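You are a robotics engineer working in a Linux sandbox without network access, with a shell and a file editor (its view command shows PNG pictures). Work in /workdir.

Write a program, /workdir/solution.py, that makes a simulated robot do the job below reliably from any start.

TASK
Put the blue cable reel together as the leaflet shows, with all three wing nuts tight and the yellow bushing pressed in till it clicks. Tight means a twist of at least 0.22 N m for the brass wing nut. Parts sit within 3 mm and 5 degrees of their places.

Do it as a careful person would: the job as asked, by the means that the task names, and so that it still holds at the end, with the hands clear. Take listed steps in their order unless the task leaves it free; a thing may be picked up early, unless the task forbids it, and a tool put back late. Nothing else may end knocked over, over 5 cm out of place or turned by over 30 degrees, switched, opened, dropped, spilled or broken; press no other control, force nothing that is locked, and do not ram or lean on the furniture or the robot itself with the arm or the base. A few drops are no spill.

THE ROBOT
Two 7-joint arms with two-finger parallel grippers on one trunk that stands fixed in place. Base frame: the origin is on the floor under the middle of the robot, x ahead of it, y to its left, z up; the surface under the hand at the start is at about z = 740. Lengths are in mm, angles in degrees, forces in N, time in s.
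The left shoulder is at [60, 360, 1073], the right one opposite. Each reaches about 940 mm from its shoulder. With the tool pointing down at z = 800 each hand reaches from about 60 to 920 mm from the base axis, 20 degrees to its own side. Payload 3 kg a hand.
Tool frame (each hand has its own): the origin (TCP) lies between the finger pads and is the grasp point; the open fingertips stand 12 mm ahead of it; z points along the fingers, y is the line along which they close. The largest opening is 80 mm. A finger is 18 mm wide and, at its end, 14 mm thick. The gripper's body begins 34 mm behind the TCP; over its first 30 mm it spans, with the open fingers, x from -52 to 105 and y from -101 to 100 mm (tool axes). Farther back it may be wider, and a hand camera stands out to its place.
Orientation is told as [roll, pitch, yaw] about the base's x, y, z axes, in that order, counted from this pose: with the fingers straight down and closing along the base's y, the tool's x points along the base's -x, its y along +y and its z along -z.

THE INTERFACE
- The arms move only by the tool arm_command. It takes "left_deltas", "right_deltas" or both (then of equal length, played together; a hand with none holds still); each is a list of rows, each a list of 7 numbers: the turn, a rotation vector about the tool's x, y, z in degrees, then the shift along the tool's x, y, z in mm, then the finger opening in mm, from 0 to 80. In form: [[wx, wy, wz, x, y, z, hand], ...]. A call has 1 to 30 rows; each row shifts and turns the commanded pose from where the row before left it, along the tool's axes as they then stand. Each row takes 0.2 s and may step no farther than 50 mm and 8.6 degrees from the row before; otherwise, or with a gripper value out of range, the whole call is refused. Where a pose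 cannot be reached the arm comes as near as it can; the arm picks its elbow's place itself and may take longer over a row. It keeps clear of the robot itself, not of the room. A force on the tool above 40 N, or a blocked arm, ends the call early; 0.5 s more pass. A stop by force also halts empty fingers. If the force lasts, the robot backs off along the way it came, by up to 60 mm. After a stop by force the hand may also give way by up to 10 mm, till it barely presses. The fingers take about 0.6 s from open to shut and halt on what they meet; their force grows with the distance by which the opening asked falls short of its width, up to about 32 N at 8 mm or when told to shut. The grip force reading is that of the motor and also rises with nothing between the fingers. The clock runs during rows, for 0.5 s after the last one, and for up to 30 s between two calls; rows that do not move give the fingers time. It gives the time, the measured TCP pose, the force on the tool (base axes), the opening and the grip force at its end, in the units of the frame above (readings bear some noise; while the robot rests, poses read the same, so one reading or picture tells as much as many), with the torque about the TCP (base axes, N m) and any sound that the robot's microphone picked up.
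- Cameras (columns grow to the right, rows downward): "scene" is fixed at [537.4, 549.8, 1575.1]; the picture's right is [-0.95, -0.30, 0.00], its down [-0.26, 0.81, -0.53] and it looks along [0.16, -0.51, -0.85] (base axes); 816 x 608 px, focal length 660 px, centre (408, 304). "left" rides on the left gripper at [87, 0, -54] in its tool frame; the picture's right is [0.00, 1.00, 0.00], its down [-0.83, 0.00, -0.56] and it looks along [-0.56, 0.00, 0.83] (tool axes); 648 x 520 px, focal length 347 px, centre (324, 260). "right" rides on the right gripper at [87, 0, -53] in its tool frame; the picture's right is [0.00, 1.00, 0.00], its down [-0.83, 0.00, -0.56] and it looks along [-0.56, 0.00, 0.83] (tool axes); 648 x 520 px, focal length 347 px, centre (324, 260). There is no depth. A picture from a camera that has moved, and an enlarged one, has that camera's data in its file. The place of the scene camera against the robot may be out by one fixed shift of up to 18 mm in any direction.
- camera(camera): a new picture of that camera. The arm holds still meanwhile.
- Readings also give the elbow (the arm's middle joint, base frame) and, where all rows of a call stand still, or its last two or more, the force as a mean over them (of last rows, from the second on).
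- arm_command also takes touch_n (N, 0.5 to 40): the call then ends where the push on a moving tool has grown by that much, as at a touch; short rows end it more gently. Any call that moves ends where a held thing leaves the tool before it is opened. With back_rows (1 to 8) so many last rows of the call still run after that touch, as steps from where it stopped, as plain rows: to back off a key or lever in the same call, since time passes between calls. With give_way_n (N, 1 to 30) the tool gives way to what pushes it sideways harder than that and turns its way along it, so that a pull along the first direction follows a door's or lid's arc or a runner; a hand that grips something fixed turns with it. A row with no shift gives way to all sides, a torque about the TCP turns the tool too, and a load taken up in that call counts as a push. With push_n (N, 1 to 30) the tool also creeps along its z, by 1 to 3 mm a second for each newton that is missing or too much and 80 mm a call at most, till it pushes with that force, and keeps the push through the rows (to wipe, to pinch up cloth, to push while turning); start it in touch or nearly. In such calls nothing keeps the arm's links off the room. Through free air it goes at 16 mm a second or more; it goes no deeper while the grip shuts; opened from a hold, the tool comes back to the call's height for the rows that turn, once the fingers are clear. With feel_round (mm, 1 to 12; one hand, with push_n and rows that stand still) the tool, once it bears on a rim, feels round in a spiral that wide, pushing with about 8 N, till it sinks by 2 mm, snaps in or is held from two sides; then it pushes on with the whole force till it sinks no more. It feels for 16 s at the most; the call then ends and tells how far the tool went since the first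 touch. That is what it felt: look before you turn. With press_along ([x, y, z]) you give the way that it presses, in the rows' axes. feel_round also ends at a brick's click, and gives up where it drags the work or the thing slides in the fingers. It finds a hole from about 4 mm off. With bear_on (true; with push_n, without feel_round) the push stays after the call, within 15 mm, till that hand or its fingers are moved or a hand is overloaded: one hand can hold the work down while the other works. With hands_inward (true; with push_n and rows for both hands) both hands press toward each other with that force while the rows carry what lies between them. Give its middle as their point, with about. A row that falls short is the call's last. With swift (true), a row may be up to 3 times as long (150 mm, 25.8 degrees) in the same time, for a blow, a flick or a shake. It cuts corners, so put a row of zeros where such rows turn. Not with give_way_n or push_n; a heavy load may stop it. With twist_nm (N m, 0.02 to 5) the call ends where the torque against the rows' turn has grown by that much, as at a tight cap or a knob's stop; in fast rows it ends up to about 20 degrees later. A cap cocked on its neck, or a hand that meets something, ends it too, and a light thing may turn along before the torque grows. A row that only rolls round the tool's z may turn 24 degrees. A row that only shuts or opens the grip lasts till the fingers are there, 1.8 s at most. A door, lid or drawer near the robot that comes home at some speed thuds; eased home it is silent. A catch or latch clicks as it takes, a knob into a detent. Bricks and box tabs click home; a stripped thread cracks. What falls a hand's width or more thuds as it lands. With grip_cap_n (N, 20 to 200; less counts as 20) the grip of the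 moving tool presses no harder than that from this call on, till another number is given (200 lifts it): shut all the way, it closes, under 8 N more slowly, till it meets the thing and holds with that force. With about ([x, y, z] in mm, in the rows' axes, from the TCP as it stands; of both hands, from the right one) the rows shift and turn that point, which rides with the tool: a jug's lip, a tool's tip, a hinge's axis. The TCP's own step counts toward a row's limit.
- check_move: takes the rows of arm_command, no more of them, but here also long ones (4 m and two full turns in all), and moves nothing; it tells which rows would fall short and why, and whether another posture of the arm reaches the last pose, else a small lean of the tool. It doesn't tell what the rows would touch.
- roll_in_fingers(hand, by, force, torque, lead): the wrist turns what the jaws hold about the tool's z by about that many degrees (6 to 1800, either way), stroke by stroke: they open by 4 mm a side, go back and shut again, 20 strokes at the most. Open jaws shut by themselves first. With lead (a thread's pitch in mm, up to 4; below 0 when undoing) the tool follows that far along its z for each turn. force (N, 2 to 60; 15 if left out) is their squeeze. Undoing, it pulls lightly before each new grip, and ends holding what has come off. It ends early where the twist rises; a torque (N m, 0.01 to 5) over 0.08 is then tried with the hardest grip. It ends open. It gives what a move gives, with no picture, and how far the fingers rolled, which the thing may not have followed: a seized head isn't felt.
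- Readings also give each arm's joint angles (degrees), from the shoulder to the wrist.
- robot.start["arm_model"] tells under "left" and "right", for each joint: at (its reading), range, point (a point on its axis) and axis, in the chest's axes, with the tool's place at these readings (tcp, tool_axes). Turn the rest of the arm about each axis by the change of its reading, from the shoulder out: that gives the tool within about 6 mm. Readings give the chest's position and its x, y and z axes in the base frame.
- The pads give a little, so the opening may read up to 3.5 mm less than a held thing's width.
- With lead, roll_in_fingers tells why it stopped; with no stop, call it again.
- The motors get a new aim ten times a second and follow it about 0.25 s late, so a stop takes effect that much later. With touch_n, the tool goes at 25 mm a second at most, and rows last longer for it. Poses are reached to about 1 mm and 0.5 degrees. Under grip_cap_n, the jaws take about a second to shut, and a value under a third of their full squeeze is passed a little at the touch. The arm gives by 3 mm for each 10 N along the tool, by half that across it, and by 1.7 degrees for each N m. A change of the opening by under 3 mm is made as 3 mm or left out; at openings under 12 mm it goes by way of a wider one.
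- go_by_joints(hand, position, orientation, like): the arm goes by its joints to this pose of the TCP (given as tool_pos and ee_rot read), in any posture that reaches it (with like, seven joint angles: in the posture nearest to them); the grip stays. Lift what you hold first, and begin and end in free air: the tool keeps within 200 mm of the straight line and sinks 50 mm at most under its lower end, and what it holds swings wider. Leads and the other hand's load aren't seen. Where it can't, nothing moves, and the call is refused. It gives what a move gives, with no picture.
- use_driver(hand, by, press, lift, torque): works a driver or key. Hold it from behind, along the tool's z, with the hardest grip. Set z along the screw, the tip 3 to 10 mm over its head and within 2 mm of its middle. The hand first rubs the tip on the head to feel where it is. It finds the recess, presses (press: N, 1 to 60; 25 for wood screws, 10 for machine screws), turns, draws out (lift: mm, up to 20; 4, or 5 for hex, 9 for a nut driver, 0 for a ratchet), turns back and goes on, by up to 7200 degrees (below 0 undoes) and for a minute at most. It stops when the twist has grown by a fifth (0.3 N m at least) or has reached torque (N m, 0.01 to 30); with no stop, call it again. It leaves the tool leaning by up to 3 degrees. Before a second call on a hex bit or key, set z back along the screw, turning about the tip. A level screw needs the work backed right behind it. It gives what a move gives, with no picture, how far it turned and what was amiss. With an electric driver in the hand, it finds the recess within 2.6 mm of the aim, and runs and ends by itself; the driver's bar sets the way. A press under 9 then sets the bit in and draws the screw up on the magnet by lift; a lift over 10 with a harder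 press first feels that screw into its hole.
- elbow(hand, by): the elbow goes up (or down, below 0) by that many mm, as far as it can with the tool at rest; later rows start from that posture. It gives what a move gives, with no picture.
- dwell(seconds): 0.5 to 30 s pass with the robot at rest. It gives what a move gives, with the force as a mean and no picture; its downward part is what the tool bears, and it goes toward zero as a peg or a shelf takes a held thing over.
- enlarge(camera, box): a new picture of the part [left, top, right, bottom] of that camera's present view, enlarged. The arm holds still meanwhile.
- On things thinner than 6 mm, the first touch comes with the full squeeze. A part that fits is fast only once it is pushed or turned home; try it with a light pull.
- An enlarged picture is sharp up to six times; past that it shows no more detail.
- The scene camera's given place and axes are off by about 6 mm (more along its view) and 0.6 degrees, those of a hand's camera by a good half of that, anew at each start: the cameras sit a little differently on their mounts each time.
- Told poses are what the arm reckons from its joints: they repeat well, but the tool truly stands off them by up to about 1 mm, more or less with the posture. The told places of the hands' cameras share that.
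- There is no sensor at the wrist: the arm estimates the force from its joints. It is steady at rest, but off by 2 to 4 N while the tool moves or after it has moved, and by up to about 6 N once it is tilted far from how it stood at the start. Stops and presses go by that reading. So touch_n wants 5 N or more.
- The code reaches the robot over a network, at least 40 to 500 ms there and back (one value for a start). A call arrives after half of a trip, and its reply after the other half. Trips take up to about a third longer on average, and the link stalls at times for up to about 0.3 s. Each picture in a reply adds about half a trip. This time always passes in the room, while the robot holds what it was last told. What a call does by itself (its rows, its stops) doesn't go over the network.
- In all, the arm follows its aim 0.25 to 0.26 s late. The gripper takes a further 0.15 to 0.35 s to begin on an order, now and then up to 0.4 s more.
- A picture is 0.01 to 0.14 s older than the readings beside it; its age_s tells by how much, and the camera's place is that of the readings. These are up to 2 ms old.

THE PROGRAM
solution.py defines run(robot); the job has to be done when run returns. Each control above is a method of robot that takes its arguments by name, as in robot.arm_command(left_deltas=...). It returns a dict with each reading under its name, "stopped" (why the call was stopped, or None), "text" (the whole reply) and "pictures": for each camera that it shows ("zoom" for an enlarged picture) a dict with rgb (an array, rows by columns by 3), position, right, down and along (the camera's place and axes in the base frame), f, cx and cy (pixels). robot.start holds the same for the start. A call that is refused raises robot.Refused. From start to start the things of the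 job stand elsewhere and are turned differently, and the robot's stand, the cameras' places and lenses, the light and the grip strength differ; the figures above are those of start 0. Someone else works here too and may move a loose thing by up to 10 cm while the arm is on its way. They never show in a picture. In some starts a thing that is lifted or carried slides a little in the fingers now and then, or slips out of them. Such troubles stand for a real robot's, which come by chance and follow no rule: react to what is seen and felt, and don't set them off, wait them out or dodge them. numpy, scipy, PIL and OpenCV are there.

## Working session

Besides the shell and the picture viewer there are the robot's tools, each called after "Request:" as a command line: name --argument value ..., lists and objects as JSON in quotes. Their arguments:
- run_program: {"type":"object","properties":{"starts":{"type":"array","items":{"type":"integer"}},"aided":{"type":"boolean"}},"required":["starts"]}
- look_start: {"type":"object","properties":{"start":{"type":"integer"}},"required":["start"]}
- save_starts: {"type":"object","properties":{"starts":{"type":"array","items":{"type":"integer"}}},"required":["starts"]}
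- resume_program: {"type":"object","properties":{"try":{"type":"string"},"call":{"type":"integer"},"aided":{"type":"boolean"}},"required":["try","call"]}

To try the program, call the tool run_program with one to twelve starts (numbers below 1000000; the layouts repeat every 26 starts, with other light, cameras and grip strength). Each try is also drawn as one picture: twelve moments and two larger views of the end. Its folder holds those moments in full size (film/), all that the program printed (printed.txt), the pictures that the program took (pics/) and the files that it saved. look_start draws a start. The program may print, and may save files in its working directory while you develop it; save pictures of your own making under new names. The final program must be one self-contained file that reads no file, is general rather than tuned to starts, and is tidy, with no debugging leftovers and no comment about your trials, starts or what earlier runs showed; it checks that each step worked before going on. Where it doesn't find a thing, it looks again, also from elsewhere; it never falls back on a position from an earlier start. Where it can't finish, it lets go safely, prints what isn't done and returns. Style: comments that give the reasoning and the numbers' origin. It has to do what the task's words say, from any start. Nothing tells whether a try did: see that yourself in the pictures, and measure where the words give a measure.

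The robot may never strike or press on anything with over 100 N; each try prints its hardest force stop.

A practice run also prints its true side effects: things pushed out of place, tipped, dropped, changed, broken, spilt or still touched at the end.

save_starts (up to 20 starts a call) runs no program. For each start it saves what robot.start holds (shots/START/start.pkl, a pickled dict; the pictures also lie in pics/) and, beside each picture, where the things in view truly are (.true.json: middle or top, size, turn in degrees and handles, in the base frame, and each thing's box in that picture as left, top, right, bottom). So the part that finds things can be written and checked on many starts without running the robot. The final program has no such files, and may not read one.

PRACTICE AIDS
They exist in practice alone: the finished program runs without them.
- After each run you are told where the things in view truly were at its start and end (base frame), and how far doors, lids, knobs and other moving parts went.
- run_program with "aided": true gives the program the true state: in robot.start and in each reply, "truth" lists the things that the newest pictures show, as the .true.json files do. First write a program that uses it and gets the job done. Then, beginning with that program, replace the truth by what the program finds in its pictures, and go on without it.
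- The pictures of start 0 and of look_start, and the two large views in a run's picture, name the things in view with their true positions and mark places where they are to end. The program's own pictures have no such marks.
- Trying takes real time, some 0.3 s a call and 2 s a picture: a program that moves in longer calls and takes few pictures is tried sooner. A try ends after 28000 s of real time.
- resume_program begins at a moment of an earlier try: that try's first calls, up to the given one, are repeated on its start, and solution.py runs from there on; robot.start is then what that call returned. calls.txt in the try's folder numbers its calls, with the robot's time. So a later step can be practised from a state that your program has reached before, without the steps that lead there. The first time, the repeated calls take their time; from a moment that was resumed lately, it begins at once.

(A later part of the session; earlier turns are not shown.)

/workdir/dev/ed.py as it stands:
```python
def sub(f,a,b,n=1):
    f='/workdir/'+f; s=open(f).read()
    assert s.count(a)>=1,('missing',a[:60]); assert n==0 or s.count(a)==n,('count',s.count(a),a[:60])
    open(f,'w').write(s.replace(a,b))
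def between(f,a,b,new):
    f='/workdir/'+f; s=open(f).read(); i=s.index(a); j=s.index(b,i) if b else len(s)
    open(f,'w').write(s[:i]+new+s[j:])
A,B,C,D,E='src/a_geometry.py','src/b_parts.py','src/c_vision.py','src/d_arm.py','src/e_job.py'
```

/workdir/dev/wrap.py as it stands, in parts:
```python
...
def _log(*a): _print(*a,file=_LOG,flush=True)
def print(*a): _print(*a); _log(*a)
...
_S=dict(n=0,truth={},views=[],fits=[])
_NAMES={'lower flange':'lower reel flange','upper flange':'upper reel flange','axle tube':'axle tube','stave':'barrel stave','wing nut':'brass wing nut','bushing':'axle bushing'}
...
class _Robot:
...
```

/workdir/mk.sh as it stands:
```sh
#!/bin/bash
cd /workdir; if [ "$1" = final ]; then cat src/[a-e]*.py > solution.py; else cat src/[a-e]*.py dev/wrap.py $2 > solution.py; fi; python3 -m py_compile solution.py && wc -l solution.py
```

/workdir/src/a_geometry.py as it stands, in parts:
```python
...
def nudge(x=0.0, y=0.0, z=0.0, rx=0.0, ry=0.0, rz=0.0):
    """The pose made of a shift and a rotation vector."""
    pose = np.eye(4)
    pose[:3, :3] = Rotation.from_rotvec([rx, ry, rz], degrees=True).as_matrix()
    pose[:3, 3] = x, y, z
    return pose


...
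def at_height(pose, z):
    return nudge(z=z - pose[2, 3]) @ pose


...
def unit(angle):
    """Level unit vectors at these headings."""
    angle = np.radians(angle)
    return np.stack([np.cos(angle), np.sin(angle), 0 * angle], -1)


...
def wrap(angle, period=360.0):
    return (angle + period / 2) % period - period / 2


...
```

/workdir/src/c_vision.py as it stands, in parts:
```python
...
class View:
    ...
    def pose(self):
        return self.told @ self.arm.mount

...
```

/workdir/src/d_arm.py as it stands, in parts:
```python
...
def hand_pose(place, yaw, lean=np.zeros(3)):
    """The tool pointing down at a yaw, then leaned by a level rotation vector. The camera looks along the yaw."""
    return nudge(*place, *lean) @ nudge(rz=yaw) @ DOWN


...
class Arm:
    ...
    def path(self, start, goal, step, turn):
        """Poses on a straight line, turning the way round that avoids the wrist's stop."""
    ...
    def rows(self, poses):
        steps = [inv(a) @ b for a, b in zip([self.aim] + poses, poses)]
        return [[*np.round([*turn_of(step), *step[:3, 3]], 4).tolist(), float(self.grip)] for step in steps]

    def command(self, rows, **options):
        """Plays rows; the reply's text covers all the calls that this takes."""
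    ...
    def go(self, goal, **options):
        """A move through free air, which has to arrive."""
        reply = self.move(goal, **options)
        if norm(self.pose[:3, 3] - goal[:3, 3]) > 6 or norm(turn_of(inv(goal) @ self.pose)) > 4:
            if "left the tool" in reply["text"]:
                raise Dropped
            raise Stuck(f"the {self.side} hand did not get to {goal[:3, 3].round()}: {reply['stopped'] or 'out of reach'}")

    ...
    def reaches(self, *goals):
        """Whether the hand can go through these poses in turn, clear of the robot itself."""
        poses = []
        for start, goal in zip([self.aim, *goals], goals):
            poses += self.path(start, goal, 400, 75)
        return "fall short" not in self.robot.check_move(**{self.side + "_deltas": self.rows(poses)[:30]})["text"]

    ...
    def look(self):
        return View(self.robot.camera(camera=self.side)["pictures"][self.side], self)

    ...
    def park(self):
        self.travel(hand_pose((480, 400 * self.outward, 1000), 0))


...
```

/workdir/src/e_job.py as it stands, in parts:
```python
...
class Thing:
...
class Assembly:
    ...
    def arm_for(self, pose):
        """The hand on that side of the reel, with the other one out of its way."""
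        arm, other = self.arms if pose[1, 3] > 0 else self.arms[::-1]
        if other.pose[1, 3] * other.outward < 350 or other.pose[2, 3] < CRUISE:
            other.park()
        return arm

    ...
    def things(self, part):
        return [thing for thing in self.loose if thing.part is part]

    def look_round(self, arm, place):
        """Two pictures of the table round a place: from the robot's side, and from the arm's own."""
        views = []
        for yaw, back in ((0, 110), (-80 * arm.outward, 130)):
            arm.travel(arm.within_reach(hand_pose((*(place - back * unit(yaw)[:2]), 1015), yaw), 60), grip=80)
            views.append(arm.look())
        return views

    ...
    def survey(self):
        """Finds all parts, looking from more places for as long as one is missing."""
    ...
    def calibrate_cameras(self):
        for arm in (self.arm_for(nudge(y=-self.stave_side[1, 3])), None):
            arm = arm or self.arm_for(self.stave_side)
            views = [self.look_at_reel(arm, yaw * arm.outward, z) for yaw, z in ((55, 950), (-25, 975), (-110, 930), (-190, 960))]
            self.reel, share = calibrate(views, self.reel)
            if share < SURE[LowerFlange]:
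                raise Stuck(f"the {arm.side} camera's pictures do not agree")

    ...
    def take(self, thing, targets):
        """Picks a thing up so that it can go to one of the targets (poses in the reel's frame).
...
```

```bash
cd /workdir; d=$(ls -d runs/024*); cut -c1-150 $d/log.txt | sed 's/ run / /; s/roll<//'
```

```text
1 r run<<module> [658.2 -50.9 872.3] y174.5 l0.8 f [-0.6  0.4  1.5] m0.05 w 21.5 q7 -127 t438 r481 
   TRUE [('upper ree', [679.0, 1.0, 851.0], -111.0), ('brass win', [660.0, -50.0, 866.0], -5.0)]
3 r run<<module> [658.1 -50.4 873.3] y-175.8 l0.3 f [1.3 2.5 0.4] m-0.19 w 17.4 q7 -137 t439 r482 
4 r run<<module> [658.1 -51.5 872.6] y-25.7 l0.3 f [ 0.2  1.5 -1.6] m0.01 w 17.7 q7 53 t442 r493 
5 r run<<module> [657.8 -50.1 873. ] y-175.4 l0.3 f [2.  1.2 5.5] m-0.10 w 17.7 q7 -138 t446 r499 
   stroke 0 real 16.8
6 r run<<module> [658.4 -50.5 873.1] y-25.6 l0.0 f [-0.5  1.5  1.5] m0.06 w 17.7 q7 53 t448 r507 
7 r run<<module> [658.5 -49.6 873.2] y-175.0 l0.3 f [0.  1.5 1.7] m0.06 w 17.4 q7 -139 t452 r511 
   stroke 1 real 12.1
   TRUE [('upper ree', [677.0, 0.0, 851.0], -112.0), ('brass win', [657.0, -50.0, 865.0], 9.0)]
9 r run<<module> [658.1 -49.7 872.8] y-25.3 l0.2 f [0.  1.  0.9] m-0.02 w 17.7 q7 52 t455 r520 
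10 r run<<module> [658.  -49.6 872.7] y-175.0 l0.3 f [0.2 2.1 2.8] m-0.03 w 17.4 q7 -140 t458 r523 
   stroke 2 real 11.5
11 r run<<module> [658.3 -49.8 872.8] y-25.1 l0.0 f [0.4 1.6 0.3] m0.17 w 17.7 q7 51 t461 r530 
12 r run<<module> [658.2 -49.4 872.5] y-174.7 l0.2 f [ 1.2 -0.2  2. ] m-0.12 w 17.4 q7 -140 t464 r534 
   stroke 3 real 10.4
   TRUE [('upper ree', [678.0, 1.0, 851.0], -112.0), ('brass win', [658.0, -50.0, 864.0], 12.0)]
14 r run<<module> [658.1 -49.9 872.6] y-24.9 l0.1 f [-0.9  2.5  1.7] m-0.16 w 17.7 q7 50 t468 r544 
15 r run<<module> [658.1 -49.6 872.4] y-174.8 l0.1 f [1.  1.1 0.8] m0.02 w 17.4 q7 -141 t471 r547 
   stroke 4 real 12.5
16 r run<<module> [658.  -49.9 872.1] y-25.1 l0.1 f [1.  0.  3.2] m-0.10 w 17.7 q7 50 t474 r554 
17 r run<<module> [658.3 -49.5 871.8] y-174.8 l0.1 f [0.2 1.8 1.2] m-0.14 w 17.4 q7 -141 t478 r557 
   stroke 5 real 9.6
18 r run<<module> [659.1 -49.5 871.4] y-24.9 l0.1 f [-1.1  1.2  0. ] m-0.04 w 17.7 q7 50 t481 r566 
19 r run<<module> [658.2 -49.7 871.7] y-174.9 l0.1 f [1.1 1.3 4.1] m0.04 w 17.4 q7 -141 t484 r570 
   stroke 6 real 13.0
20 r run<<module> [658.3 -49.9 871.6] y-25.1 l0.2 f [0.2 2.  0.6] m-0.02 w 17.7 q7 49 t487 r576 
21 r run<<module> [658.3 -50.2 870.7] y-174.7 l0.2 f [0.7 1.7 3.8] m-0.03 w 17.4 q7 -142 t490 r580 
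   stroke 7 real 10.2
   TRUE [('upper ree', [678.0, 1.0, 851.0], -112.0), ('brass win', [658.0, -50.0, 862.0], 12.0)]
24 l hold_reel<run [677.6 158.  975.5] y-90.0 l37.8 f [0.3 0.4 1.5] m0.14 w 0.0 q7 -95 t494 r583 
25 l hold_reel<run [677.8  99.  879.7] y-89.9 l37.8 f [0.  0.  0.3] m0.12 w 0.0 q7 -94 t496 r584 
26 l hold_reel<run [677.6  98.9 866.1] y-89.9 l38.3 f [1.5 0.3 1.5] m0.15 w 0.0 q7 -95 t498 r587 stopped in row 7 (left hand): touch; the commanded po
27 l hold_reel<run [677.8  99.  866. ] y-89.9 l38.3 f [-0.2  0.9 10. ] m0.10 w 0.0 q7 -95 t500 r593 
28 r run<<module> [658.1 -50.2 871. ] y-24.9 l0.3 f [0.3 0.8 0.6] m-0.17 w 17.7 q7 49 t502 r602 
29 r run<<module> [657.8 -49.8 870.4] y-174.5 l0.1 f [0.2 1.6 1.6] m0.11 w 17.4 q7 -143 t506 r613 
   stroke 8 real 19.8
30 r run<<module> [658.  -50.2 870.6] y-24.8 l0.2 f [0.4 0.3 0.6] m-0.05 w 17.7 q7 48 t508 r622 
31 r run<<module> [657.9 -49.9 870.3] y-174.6 l0.1 f [1.6 0.7 2.1] m-0.06 w 17.4 q7 -143 t512 r634 
   stroke 9 real 21.6
32 r run<<module> [658.1 -49.8 870.5] y115.5 l0.1 f [ 0.8 -1.2  1. ] m0.05 w 17.7 q7 -79 t514 r641 
      gf 0.7 [0.04, 0.05]
35 r run<<module> [658.1 -49.3 870.5] y80.0 l0.1 f [0.5 0.  2.3] m-0.07 w 17.7 q7 -47 t518 r655 
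      gf 0.8 [-0.08, -0.07]
38 r run<<module> [658.5 -49.7 870.1] y45.1 l0.2 f [1.6 2.2 1.1] m-0.12 w 17.7 q7 -16 t521 r670 
      gf 0.6 [-0.12, -0.12]
41 r run<<module> [658.6 -49.8 870.3] y9.9 l0.1 f [1.  1.9 1.3] m-0.16 w 17.7 q7 15 t525 r683 
      gf 1.0 [-0.16, -0.16]
44 r run<<module> [658.6 -50.  870.1] y-24.9 l0.1 f [1.1 1.5 1.8] m-0.01 w 17.7 q7 47 t529 r697 
      gf 0.9 [-0.02, -0.03]
47 r run<<module> [658.  -49.1 869.5] y-174.9 l0.3 f [0.1 2.2 1.5] m0.24 w 17.4 q7 -144 t535 r717 
   stroke 10 real 82.5
48 r run<<module> [658.1 -49.  869.2] y114.7 l0.2 f [ 1.2 -0.4  0.6] m-0.13 w 17.7 q7 -80 t537 r724 
      gf 0.9 [-0.18, -0.21]
51 r run<<module> [657.9 -49.4 869.5] y80.2 l0.2 f [0.9 0.2 2. ] m-0.16 w 17.7 q7 -48 t540 r736 
      gf 0.5 [-0.16, -0.16]
54 r run<<module> [658.6 -49.7 870.3] y45.0 l0.1 f [-1.1  2.1 -0.4] m-0.09 w 17.7 q7 -16 t544 r748 
      gf 0.7 [-0.11, -0.1]
57 r run<<module> [658.6 -49.9 870. ] y10.1 l0.2 f [ 0.5 -0.1  0.5] m0.00 w 17.7 q7 15 t548 r760 
      gf 0.5 [-0.02, -0.03]
60 r run<<module> [658.5 -50.2 870.1] y-24.9 l0.2 f [3.2 1.7 0.4] m-0.05 w 18.0 q7 46 t552 r775 
      gf 1.8 [-0.05, -0.07]
63 r run<<module> [658.5 -49.4 870.6] y-175.0 l0.2 f [1.4 1.5 2.1] m-0.05 w 17.4 q7 -145 t558 r807 
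   stroke 11 real 90.0
   TRUE [('upper ree', [678.0, 0.0, 851.0], -113.0), ('brass win', [658.0, -50.0, 860.0], 13.0)]
65 r run<<module> [658.6 -50.2 869.8] y115.2 l0.1 f [-1.4 -0.4  1.2] m-0.06 w 16.8 q7 -81 t560 r821 
      gf 5.2 [-0.1, -0.13]
68 r run<<module> [658.3 -49.6 870.1] y80.5 l0.2 f [-0.1 -2.4  2.7] m0.12 w 17.1 q7 -49 t564 r839 
      gf 9.8 [0.01, -0.07]
71 r run<<module> [658.5 -49.  870.3] y45.3 l0.1 f [0.5 1.4 1.7] m0.37 w 18.3 q7 -17 t568 r856 
      gf 17.2 [-0.02, -0.01]
74 r run<<module> [658.4 -49.4 870.8] y10.3 l0.1 f [1.4 1.4 1.6] m0.41 w 18.3 q7 14 t572 r875 
      gf 19.1 [-0.07, -0.08]
77 r run<<module> [658.4 -49.3 869.8] y-24.6 l0.1 f [-1.1 -0.3  1.1] m0.41 w 19.4 q7 46 t576 r894 
      gf 17.6 [0.43, -0.03]
80 r run<<module> [658.5 -49.6 870. ] y-175.7 l0.1 f [0.3 1.5 1.8] m0.08 w 18.3 q7 -145 t582 r920 
   stroke 12 real 111.7
   TRUE [('upper ree', [678.0, -1.0, 851.0], -113.0), ('brass win', [656.0, -49.0, 860.0], -171.0)]
82 r run<<module> [658.7 -52.1 870.3] y114.4 l0.5 f [-2.9 -3.7  2.9] m0.05 w 22.0 q7 -81 t584 r930 
      gf 27.0 [-0.02, -0.07]
85 r run<<module> [658.9 -53.6 869. ] y79.1 l0.2 f [1.2 1.5 2.2] m-0.05 w 18.8 q7 -48 t589 r952 stopped in row 4 (right hand): the held thing left the
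      gf 0.1 [-0.05, -0.06]
88 r run<<module> [658.1 -51.8 867.6] y44.9 l0.5 f [-0.1 -5.5  0.5] m0.12 w 18.6 q7 -17 t592 r970 
      gf 0.0 [0.12, 0.12]
91 r run<<module> [656.8 -48.6 869.1] y10.0 l0.1 f [-4.1 -0.8 -0.2] m-0.07 w 18.8 q7 14 t596 r988 
      gf 0.0 [-0.06, -0.05]
94 r run<<module> [658.  -46.8 870.1] y-24.6 l0.4 f [-2.6  4.1 -1.3] m0.04 w 19.1 q7 46 t600 r1007 
      gf 1.2 [0.04, 0.03]
97 r run<<module> [659.7 -49.6 871. ] y-174.9 l0.2 f [-0.2  1.4  2.6] m-0.16 w 19.1 q7 -145 t606 r1049 
   stroke 13 real 128.3
   TRUE [('upper ree', [705.0, 21.0, 851.0], -105.0), ('brass win', [691.0, -30.0, 860.0], -170.0)]
99 r run<<module> [659.5 -50.1 871.2] y115.1 l0.3 f [1.3 2.1 3.3] m-0.22 w 19.1 q7 -82 t608 r1064 
      gf 0.0 [-0.2, -0.21]
102 r run<<module> [658.7 -49.9 870.9] y80.1 l0.1 f [-0.8  1.3  0.3] m-0.06 w 19.1 q7 -50 t612 r1080 
      gf 0.0 [0.0, 0.0]
105 r run<<module> [658.7 -49.4 870.5] y45.0 l0.2 f [-1.1  1.   2.1] m-0.04 w 19.1 q7 -17 t615 r1097 
      gf 0.0 [-0.05, -0.04]
108 r run<<module> [658.9 -50.  869.7] y9.8 l0.0 f [-1.9  1.8  0.6] m-0.02 w 19.1 q7 13 t619 r1114 
      gf 0.1 [-0.04, -0.04]
111 r run<<module> [658.8 -49.4 870.3] y-25.1 l0.2 f [2.2 1.2 0.1] m-0.15 w 19.1 q7 45 t623 r1131 
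      gf 0.1 [-0.17, -0.17]
114 r run<<module> [658.8 -49.8 870. ] y-175.1 l0.3 f [-0.3  0.8  6.1] m0.04 w 19.1 q7 -146 t629 r1158 
   stroke 14 real 106.6
115 r run<<module> [659.1 -49.6 870.1] y114.8 l0.1 f [-1.   1.4  2.8] m0.00 w 19.1 q7 -82 t631 r1168 
      gf 0.1 [0.0, 0.01]
118 r run<<module> [658.5 -50.  870.1] y80.1 l0.1 f [-1.3  2.3  2.3] m-0.12 w 19.1 q7 -51 t635 r1184 
      gf 0.1 [-0.12, -0.12]
121 r run<<module> [658.8 -49.7 869.6] y45.1 l0.1 f [0.  3.1 2.7] m0.02 w 19.1 q7 -19 t638 r1200 
      gf 0.1 [0.02, 0.02]
124 r run<<module> [658.6 -49.8 869.5] y9.8 l0.2 f [0.7 1.8 2. ] m-0.26 w 19.1 q7 13 t642 r1215 
      gf 0.1 [-0.25, -0.25]
127 r run<<module> [658.9 -49.8 870.7] y-25.1 l0.1 f [0.9 2.1 0.4] m-0.06 w 19.1 q7 45 t646 r1229 
      gf 0.0 [-0.06, -0.05]
130 r run<<module> [658.  -50.1 869.4] y-175.1 l0.1 f [1.4 1.3 3.8] m0.04 w 19.1 q7 -147 t652 r1251 
   stroke 15 real 93.6
   TRUE [('upper ree', [710.0, 13.0, 851.0], -101.0), ('brass win', [700.0, -39.0, 860.0], -165.0)]
132 r run<<module> [658.7 -50.3 870. ] y-160.0 l0.3 f [2.3 3.  0.4] m-0.07 w 19.1 q7 -160 t653 r1256 
133 r run<<module> [657.9 -49.9 975.4] y-160.2 l0.3 f [-0.3  1.6  1.7] m-0.12 w 19.1 q7 -163 t654 r1263 
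   TRUE [('upper ree', [710.0, 13.0, 851.0], -101.0), ('brass win', [700.0, -39.0, 860.0], -165.0)]
```

```bash
cd /workdir; python3 - <<'E'
exec(open('/workdir/dev/ed.py').read())
between('dev/wrap.py','_run=run',None,'''_run=run
def _save(job,name):
    _S.setdefault('states',{})[_S['n']]=dict(name=name,reel=job.reel,fitted=[(p.name,q) for p,q in job.fitted],loose=[(t.part.name,t.pose) for t in job.loose],mounts=[a.mount for a in job.arms],grips=[a.grip for a in job.arms],extra={k:v for k,v in vars(job).items() if k not in('left','right','arms','reel','fitted','loose')})
    _log('== STATE',_S['n'],name)
def _load(job,st):
    P={p.name:p for p in(LowerFlange,UpperFlange,Tube,Stave,Nut,Bushing,Comb)}
    job.reel=np.array(st['reel']); job.fitted=[(P[p],np.array(q)) for p,q in st['fitted']]; job.loose=[Thing(P[p],np.array(q)) for p,q in st['loose']]
    for a,m,g in zip(job.arms,st['mounts'],st['grips']): a.mount=np.array(m); a.doubt=.3; a.grip=g; _S['mount_'+a.side]=a.mount
    for k,v in st['extra'].items(): setattr(job,k,np.array(v))
for _n in('calibrate_cameras','fit_tube','fit_staves','fit_upper_flange','fit_nuts','fit_bushing'):
    def _mk(f,n=_n):
        def g(s,*a): r=f(s,*a); _save(s,n); return r
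        g.__name__='_g'; return g
    setattr(Assembly,_n,_mk(getattr(Assembly,_n)))
def _truth(arm,*names):
    v=arm.look(); _log('   TRUE',[(t['name'][-5:],t['centre'],t['yaw'],t.get('tilt')) for t in v.truth if any(n in t['name'] for n in names)]); return v
def run(robot):
    try: globals().get('experiment',_run)(_Robot(robot))
    except Exception: print(_tb.format_exc()[-700:])
    _S.pop('last',None); _pk.dump(_S,open('log.pkl','wb'))
''')
E
cat > dev/state.py <<'E'
import pickle,sys,glob,numpy as np
S=pickle.load(open(glob.glob('/workdir/runs/%s*/log.pkl'%sys.argv[1])[0],'rb'))['states']
def L(o):
    if isinstance(o,np.ndarray): return np.round(o,6).tolist()
    if isinstance(o,dict): return {k:L(v) for k,v in o.items()}
    if isinstance(o,(list,tuple)): return [L(v) for v in o]
    return o
print('STATE=',repr(L(S[int(sys.argv[2])])))
E
cat > dev/x2.py <<'E'
def experiment(robot):
    job=Assembly(robot); job.survey(); job.calibrate_cameras()
    def drop(thing,z,to,at=0.5,turn=0,step=45):
        arm,held,_=job.take(thing,[])
        if z>30: arm.go(nudge(z=z-25)@arm.aim)
        goal=nudge(*(np.array(to)-arm.aim[:2,3]))@arm.aim@nudge(rz=turn)
        ps=arm.path(arm.aim,goal,step,8); rows=arm.rows(ps)
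        for r in rows[max(int(len(rows)*at)-2,0):]: r[6]=arm.width+24
        arm.grip=arm.width+24; arm.command(rows); arm.aim=arm.pose
        job.loose.remove(thing)
        vs=job.look_round(arm,np.array(to))
        _log('   TRUE',[(t['name'][-5:],t['centre'],t['yaw'],t.get('tilt')) for t in vs[-1].truth if _NAMES[thing.part.name]==t['name']])
    st=sorted(job.things(Stave),key=lambda t:(round(t.pose[1,3]/100),t.pose[0,3]))
    _log([t.pose[:2,3] for t in st])
    r=job.reel[:2,3]
    drop(job.things(Bushing)[0],140,(600,-350))
    for n in job.things(Nut): drop(n,130,n.pose[:2,3]+((-20,140) if n.pose[1,3]>0 else (60,-140)),0.5)
    drop(job.things(Tube)[0],130,(600,330),0.6)
    drop(st[0],25,r+(10,95),0.99,-60,20)
    drop(st[1],130,(600,130),0.9,40)
    drop(st[4],130,st[4].pose[:2,3]+(-10,-60),0.5,30,20)
    drop(job.things(UpperFlange)[0],140,r+(60,-150),0.99)
    _save(job,'dropped')
    arm=job.arm_for(nudge(y=1)); arm.park()
    for spot in((590,430),(600,300),(620,150)):
        for lean in(52,70,90):
            out=''
            for h in range(0,360,45):
                for cam in(0,180):
                    T=hand_pose((*spot,822),h+cam,lean*unit(h-90))
                    out+='+' if arm.reaches(hand_pose((*spot,930),h+cam),at_height(T,900),T) else '.'
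                out+=' '
            _log('LEAN',spot,lean,out)
E
./mk.sh dev dev/x2.py; python3 - <<'E'
import pickle,numpy as np
s=pickle.load(open('/workdir/shots/4/start.pkl','rb'))
m=s['arm_model']['left']; print(m)
E
```

```text
1350 solution.py
{'at': [-46.17, -18.32, 0.51, 146.53, 0.2, 51.8, -45.83], 'range': [[-164.0, 164.0], [-99.0, 99.0], [-164.0, 164.0], [6.0, 174.0], [-164.0, 164.0], [-33.0, 179.0], [-209.0, 119.0]], 'point': [[60.0, 360.0, 0.0], [60.0, 360.0, 0.0], [-8.8, 288.3, 300.0], [46.0, 344.3, 325.9], [292.1, 597.1, 153.2], [292.1, 597.1, 153.2], [353.4, 660.2, 46.2]], 'axis': [[0.0, 0.0, -1.0], [-0.7214, 0.6925, 0.0], [0.2177, 0.2268, -0.9493], [-0.7155, 0.6986, 0.0028], [-0.5477, -0.5634, 0.6185], [-0.717, 0.6971, 0.0001], [0.0001, 0.0, 1.0]], 'slides': [False, False, False, False, False, False, False], 'tcp': [353.4, 660.2, -53.8], 'tool_axes': [[-1.0, 0.0005, 0.0001], [0.0005, 1.0, 0.0], [-0.0001, 0.0, -1.0]]}
```

Request:
run_program --starts '[4]' --aided true

```text
start 4: the program ran to its end; ended at 118 s after 64 calls; force stops 0; side effects: none; picture: runs/025_start4/film.png
truly, at the start (base frame, mm): lower reel flange middle [724.0, 18.0, 801.0], turned -106.0 degrees; barrel stave middle [723.0, 373.0, 795.0], turned -88.0 degrees; barrel stave middle [786.0, 376.0, 795.0], turned -88.0 degrees; barrel stave middle [849.0, 378.0, 795.0], turned -88.0 degrees; barrel stave middle [728.0, 269.0, 795.0], turned -88.0 degrees; barrel stave middle [791.0, 272.0, 795.0], turned -88.0 degrees; barrel stave middle [854.0, 274.0, 795.0], turned -88.0 degrees; axle tube middle [596.0, 207.0, 785.0], turned -86.0 degrees; upper reel flange middle [783.0, -286.0, 755.0], turned -89.0 degrees; axle bushing middle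 [594.0, -177.0, 751.0], turned -65.0 degrees; brass wing nut middle [645.0, 218.0, 749.0], turned -120.0 degrees; brass wing nut middle [638.0, 282.0, 749.0], turned -72.0 degrees; brass wing nut middle [622.0, -308.0, 749.0], turned -111.0 degrees
truly, at the end (base frame, mm): lower reel flange middle [724.0, 18.0, 801.0], turned -106.0 degrees; barrel stave middle [723.0, 373.0, 795.0], turned -88.0 degrees; barrel stave middle [786.0, 376.0, 795.0], turned -88.0 degrees; barrel stave middle [849.0, 378.0, 795.0], turned -88.0 degrees; barrel stave middle [728.0, 269.0, 795.0], turned -88.0 degrees; barrel stave middle [791.0, 272.0, 795.0], turned -88.0 degrees; barrel stave middle [854.0, 274.0, 795.0], turned -88.0 degrees; axle tube middle [596.0, 207.0, 785.0], turned -86.0 degrees; upper reel flange middle [783.0, -286.0, 755.0], turned -89.0 degrees; axle bushing middle [597.0, -261.0, 751.0], turned -65.0 degrees; brass wing nut middle [645.0, 218.0, 749.0], turned -120.0 degrees; brass wing nut middle [638.0, 282.0, 749.0], turned -72.0 degrees; brass wing nut middle [646.0, -368.0, 749.0], turned -112.0 degrees; stave comb middle [790.0, 324.0, 752.0], turned -88.0 degrees
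DROP 44 drop<experiment [ 599.4 -350.   906.6]
DROP 59 drop<experiment [ 683.4 -451.6  885.6]
nt',_run)(_Robot(robot))
         ~~~~~~~~~~~~~~~~~~~~~~~~~~~~~~~~^^^^^^^^^^^^^^^
  File "solution.py", line 1334, in experiment
    for n in job.things(Nut): drop(n,130,n.pose[:2,3]+((-20,140) if n.pose[1,3]>0 else (60,-140)),0.5)
                              ~~~~^^^^^^^^^^^^^^^^^^^^^^^^^^^^^^^^^^^^^^^^^^^^^^^^^^^^^^^^^^^^^^^^^^^^
  File "solution.py", line 1321, in drop
    arm,held,_=job.take(thing,[])
               ~~~~~~~~^^^^^^^^^^
  File "solution.py", line 1000, in take
    self.move_aside(arm, thing)
    ~~~~~~~~~~~~~~~^^^^^^^^^^^^
  File "solution.py", line 981, in move_aside
    raise Stuck(f"no room to grip the {thing.part.name}")
<run_path>.Stuck: no room to grip the wing nut
```

```bash
cd /workdir; grep -E "TRUE|LEAN|STATE|Trace|Error" runs/025*/log.txt | cut -c1-330; grep "check" runs/025*/log.txt | cut -d' ' -f3- | cut -c1-170 | sed 's/[0-9.]\+/N/g' | sort | uniq -c | sort -rn | head -5
```

```text
== STATE 32 calibrate_cameras
   TRUE [('shing', [597.0, -261.0, 751.0], -65.0, 0)]
   TRUE [('g nut', [645.0, 218.0, 749.0], -120.0, 0), ('g nut', [638.0, 282.0, 749.0], -72.0, 0), ('g nut', [646.0, -368.0, 749.0], -112.0, 0)]
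```

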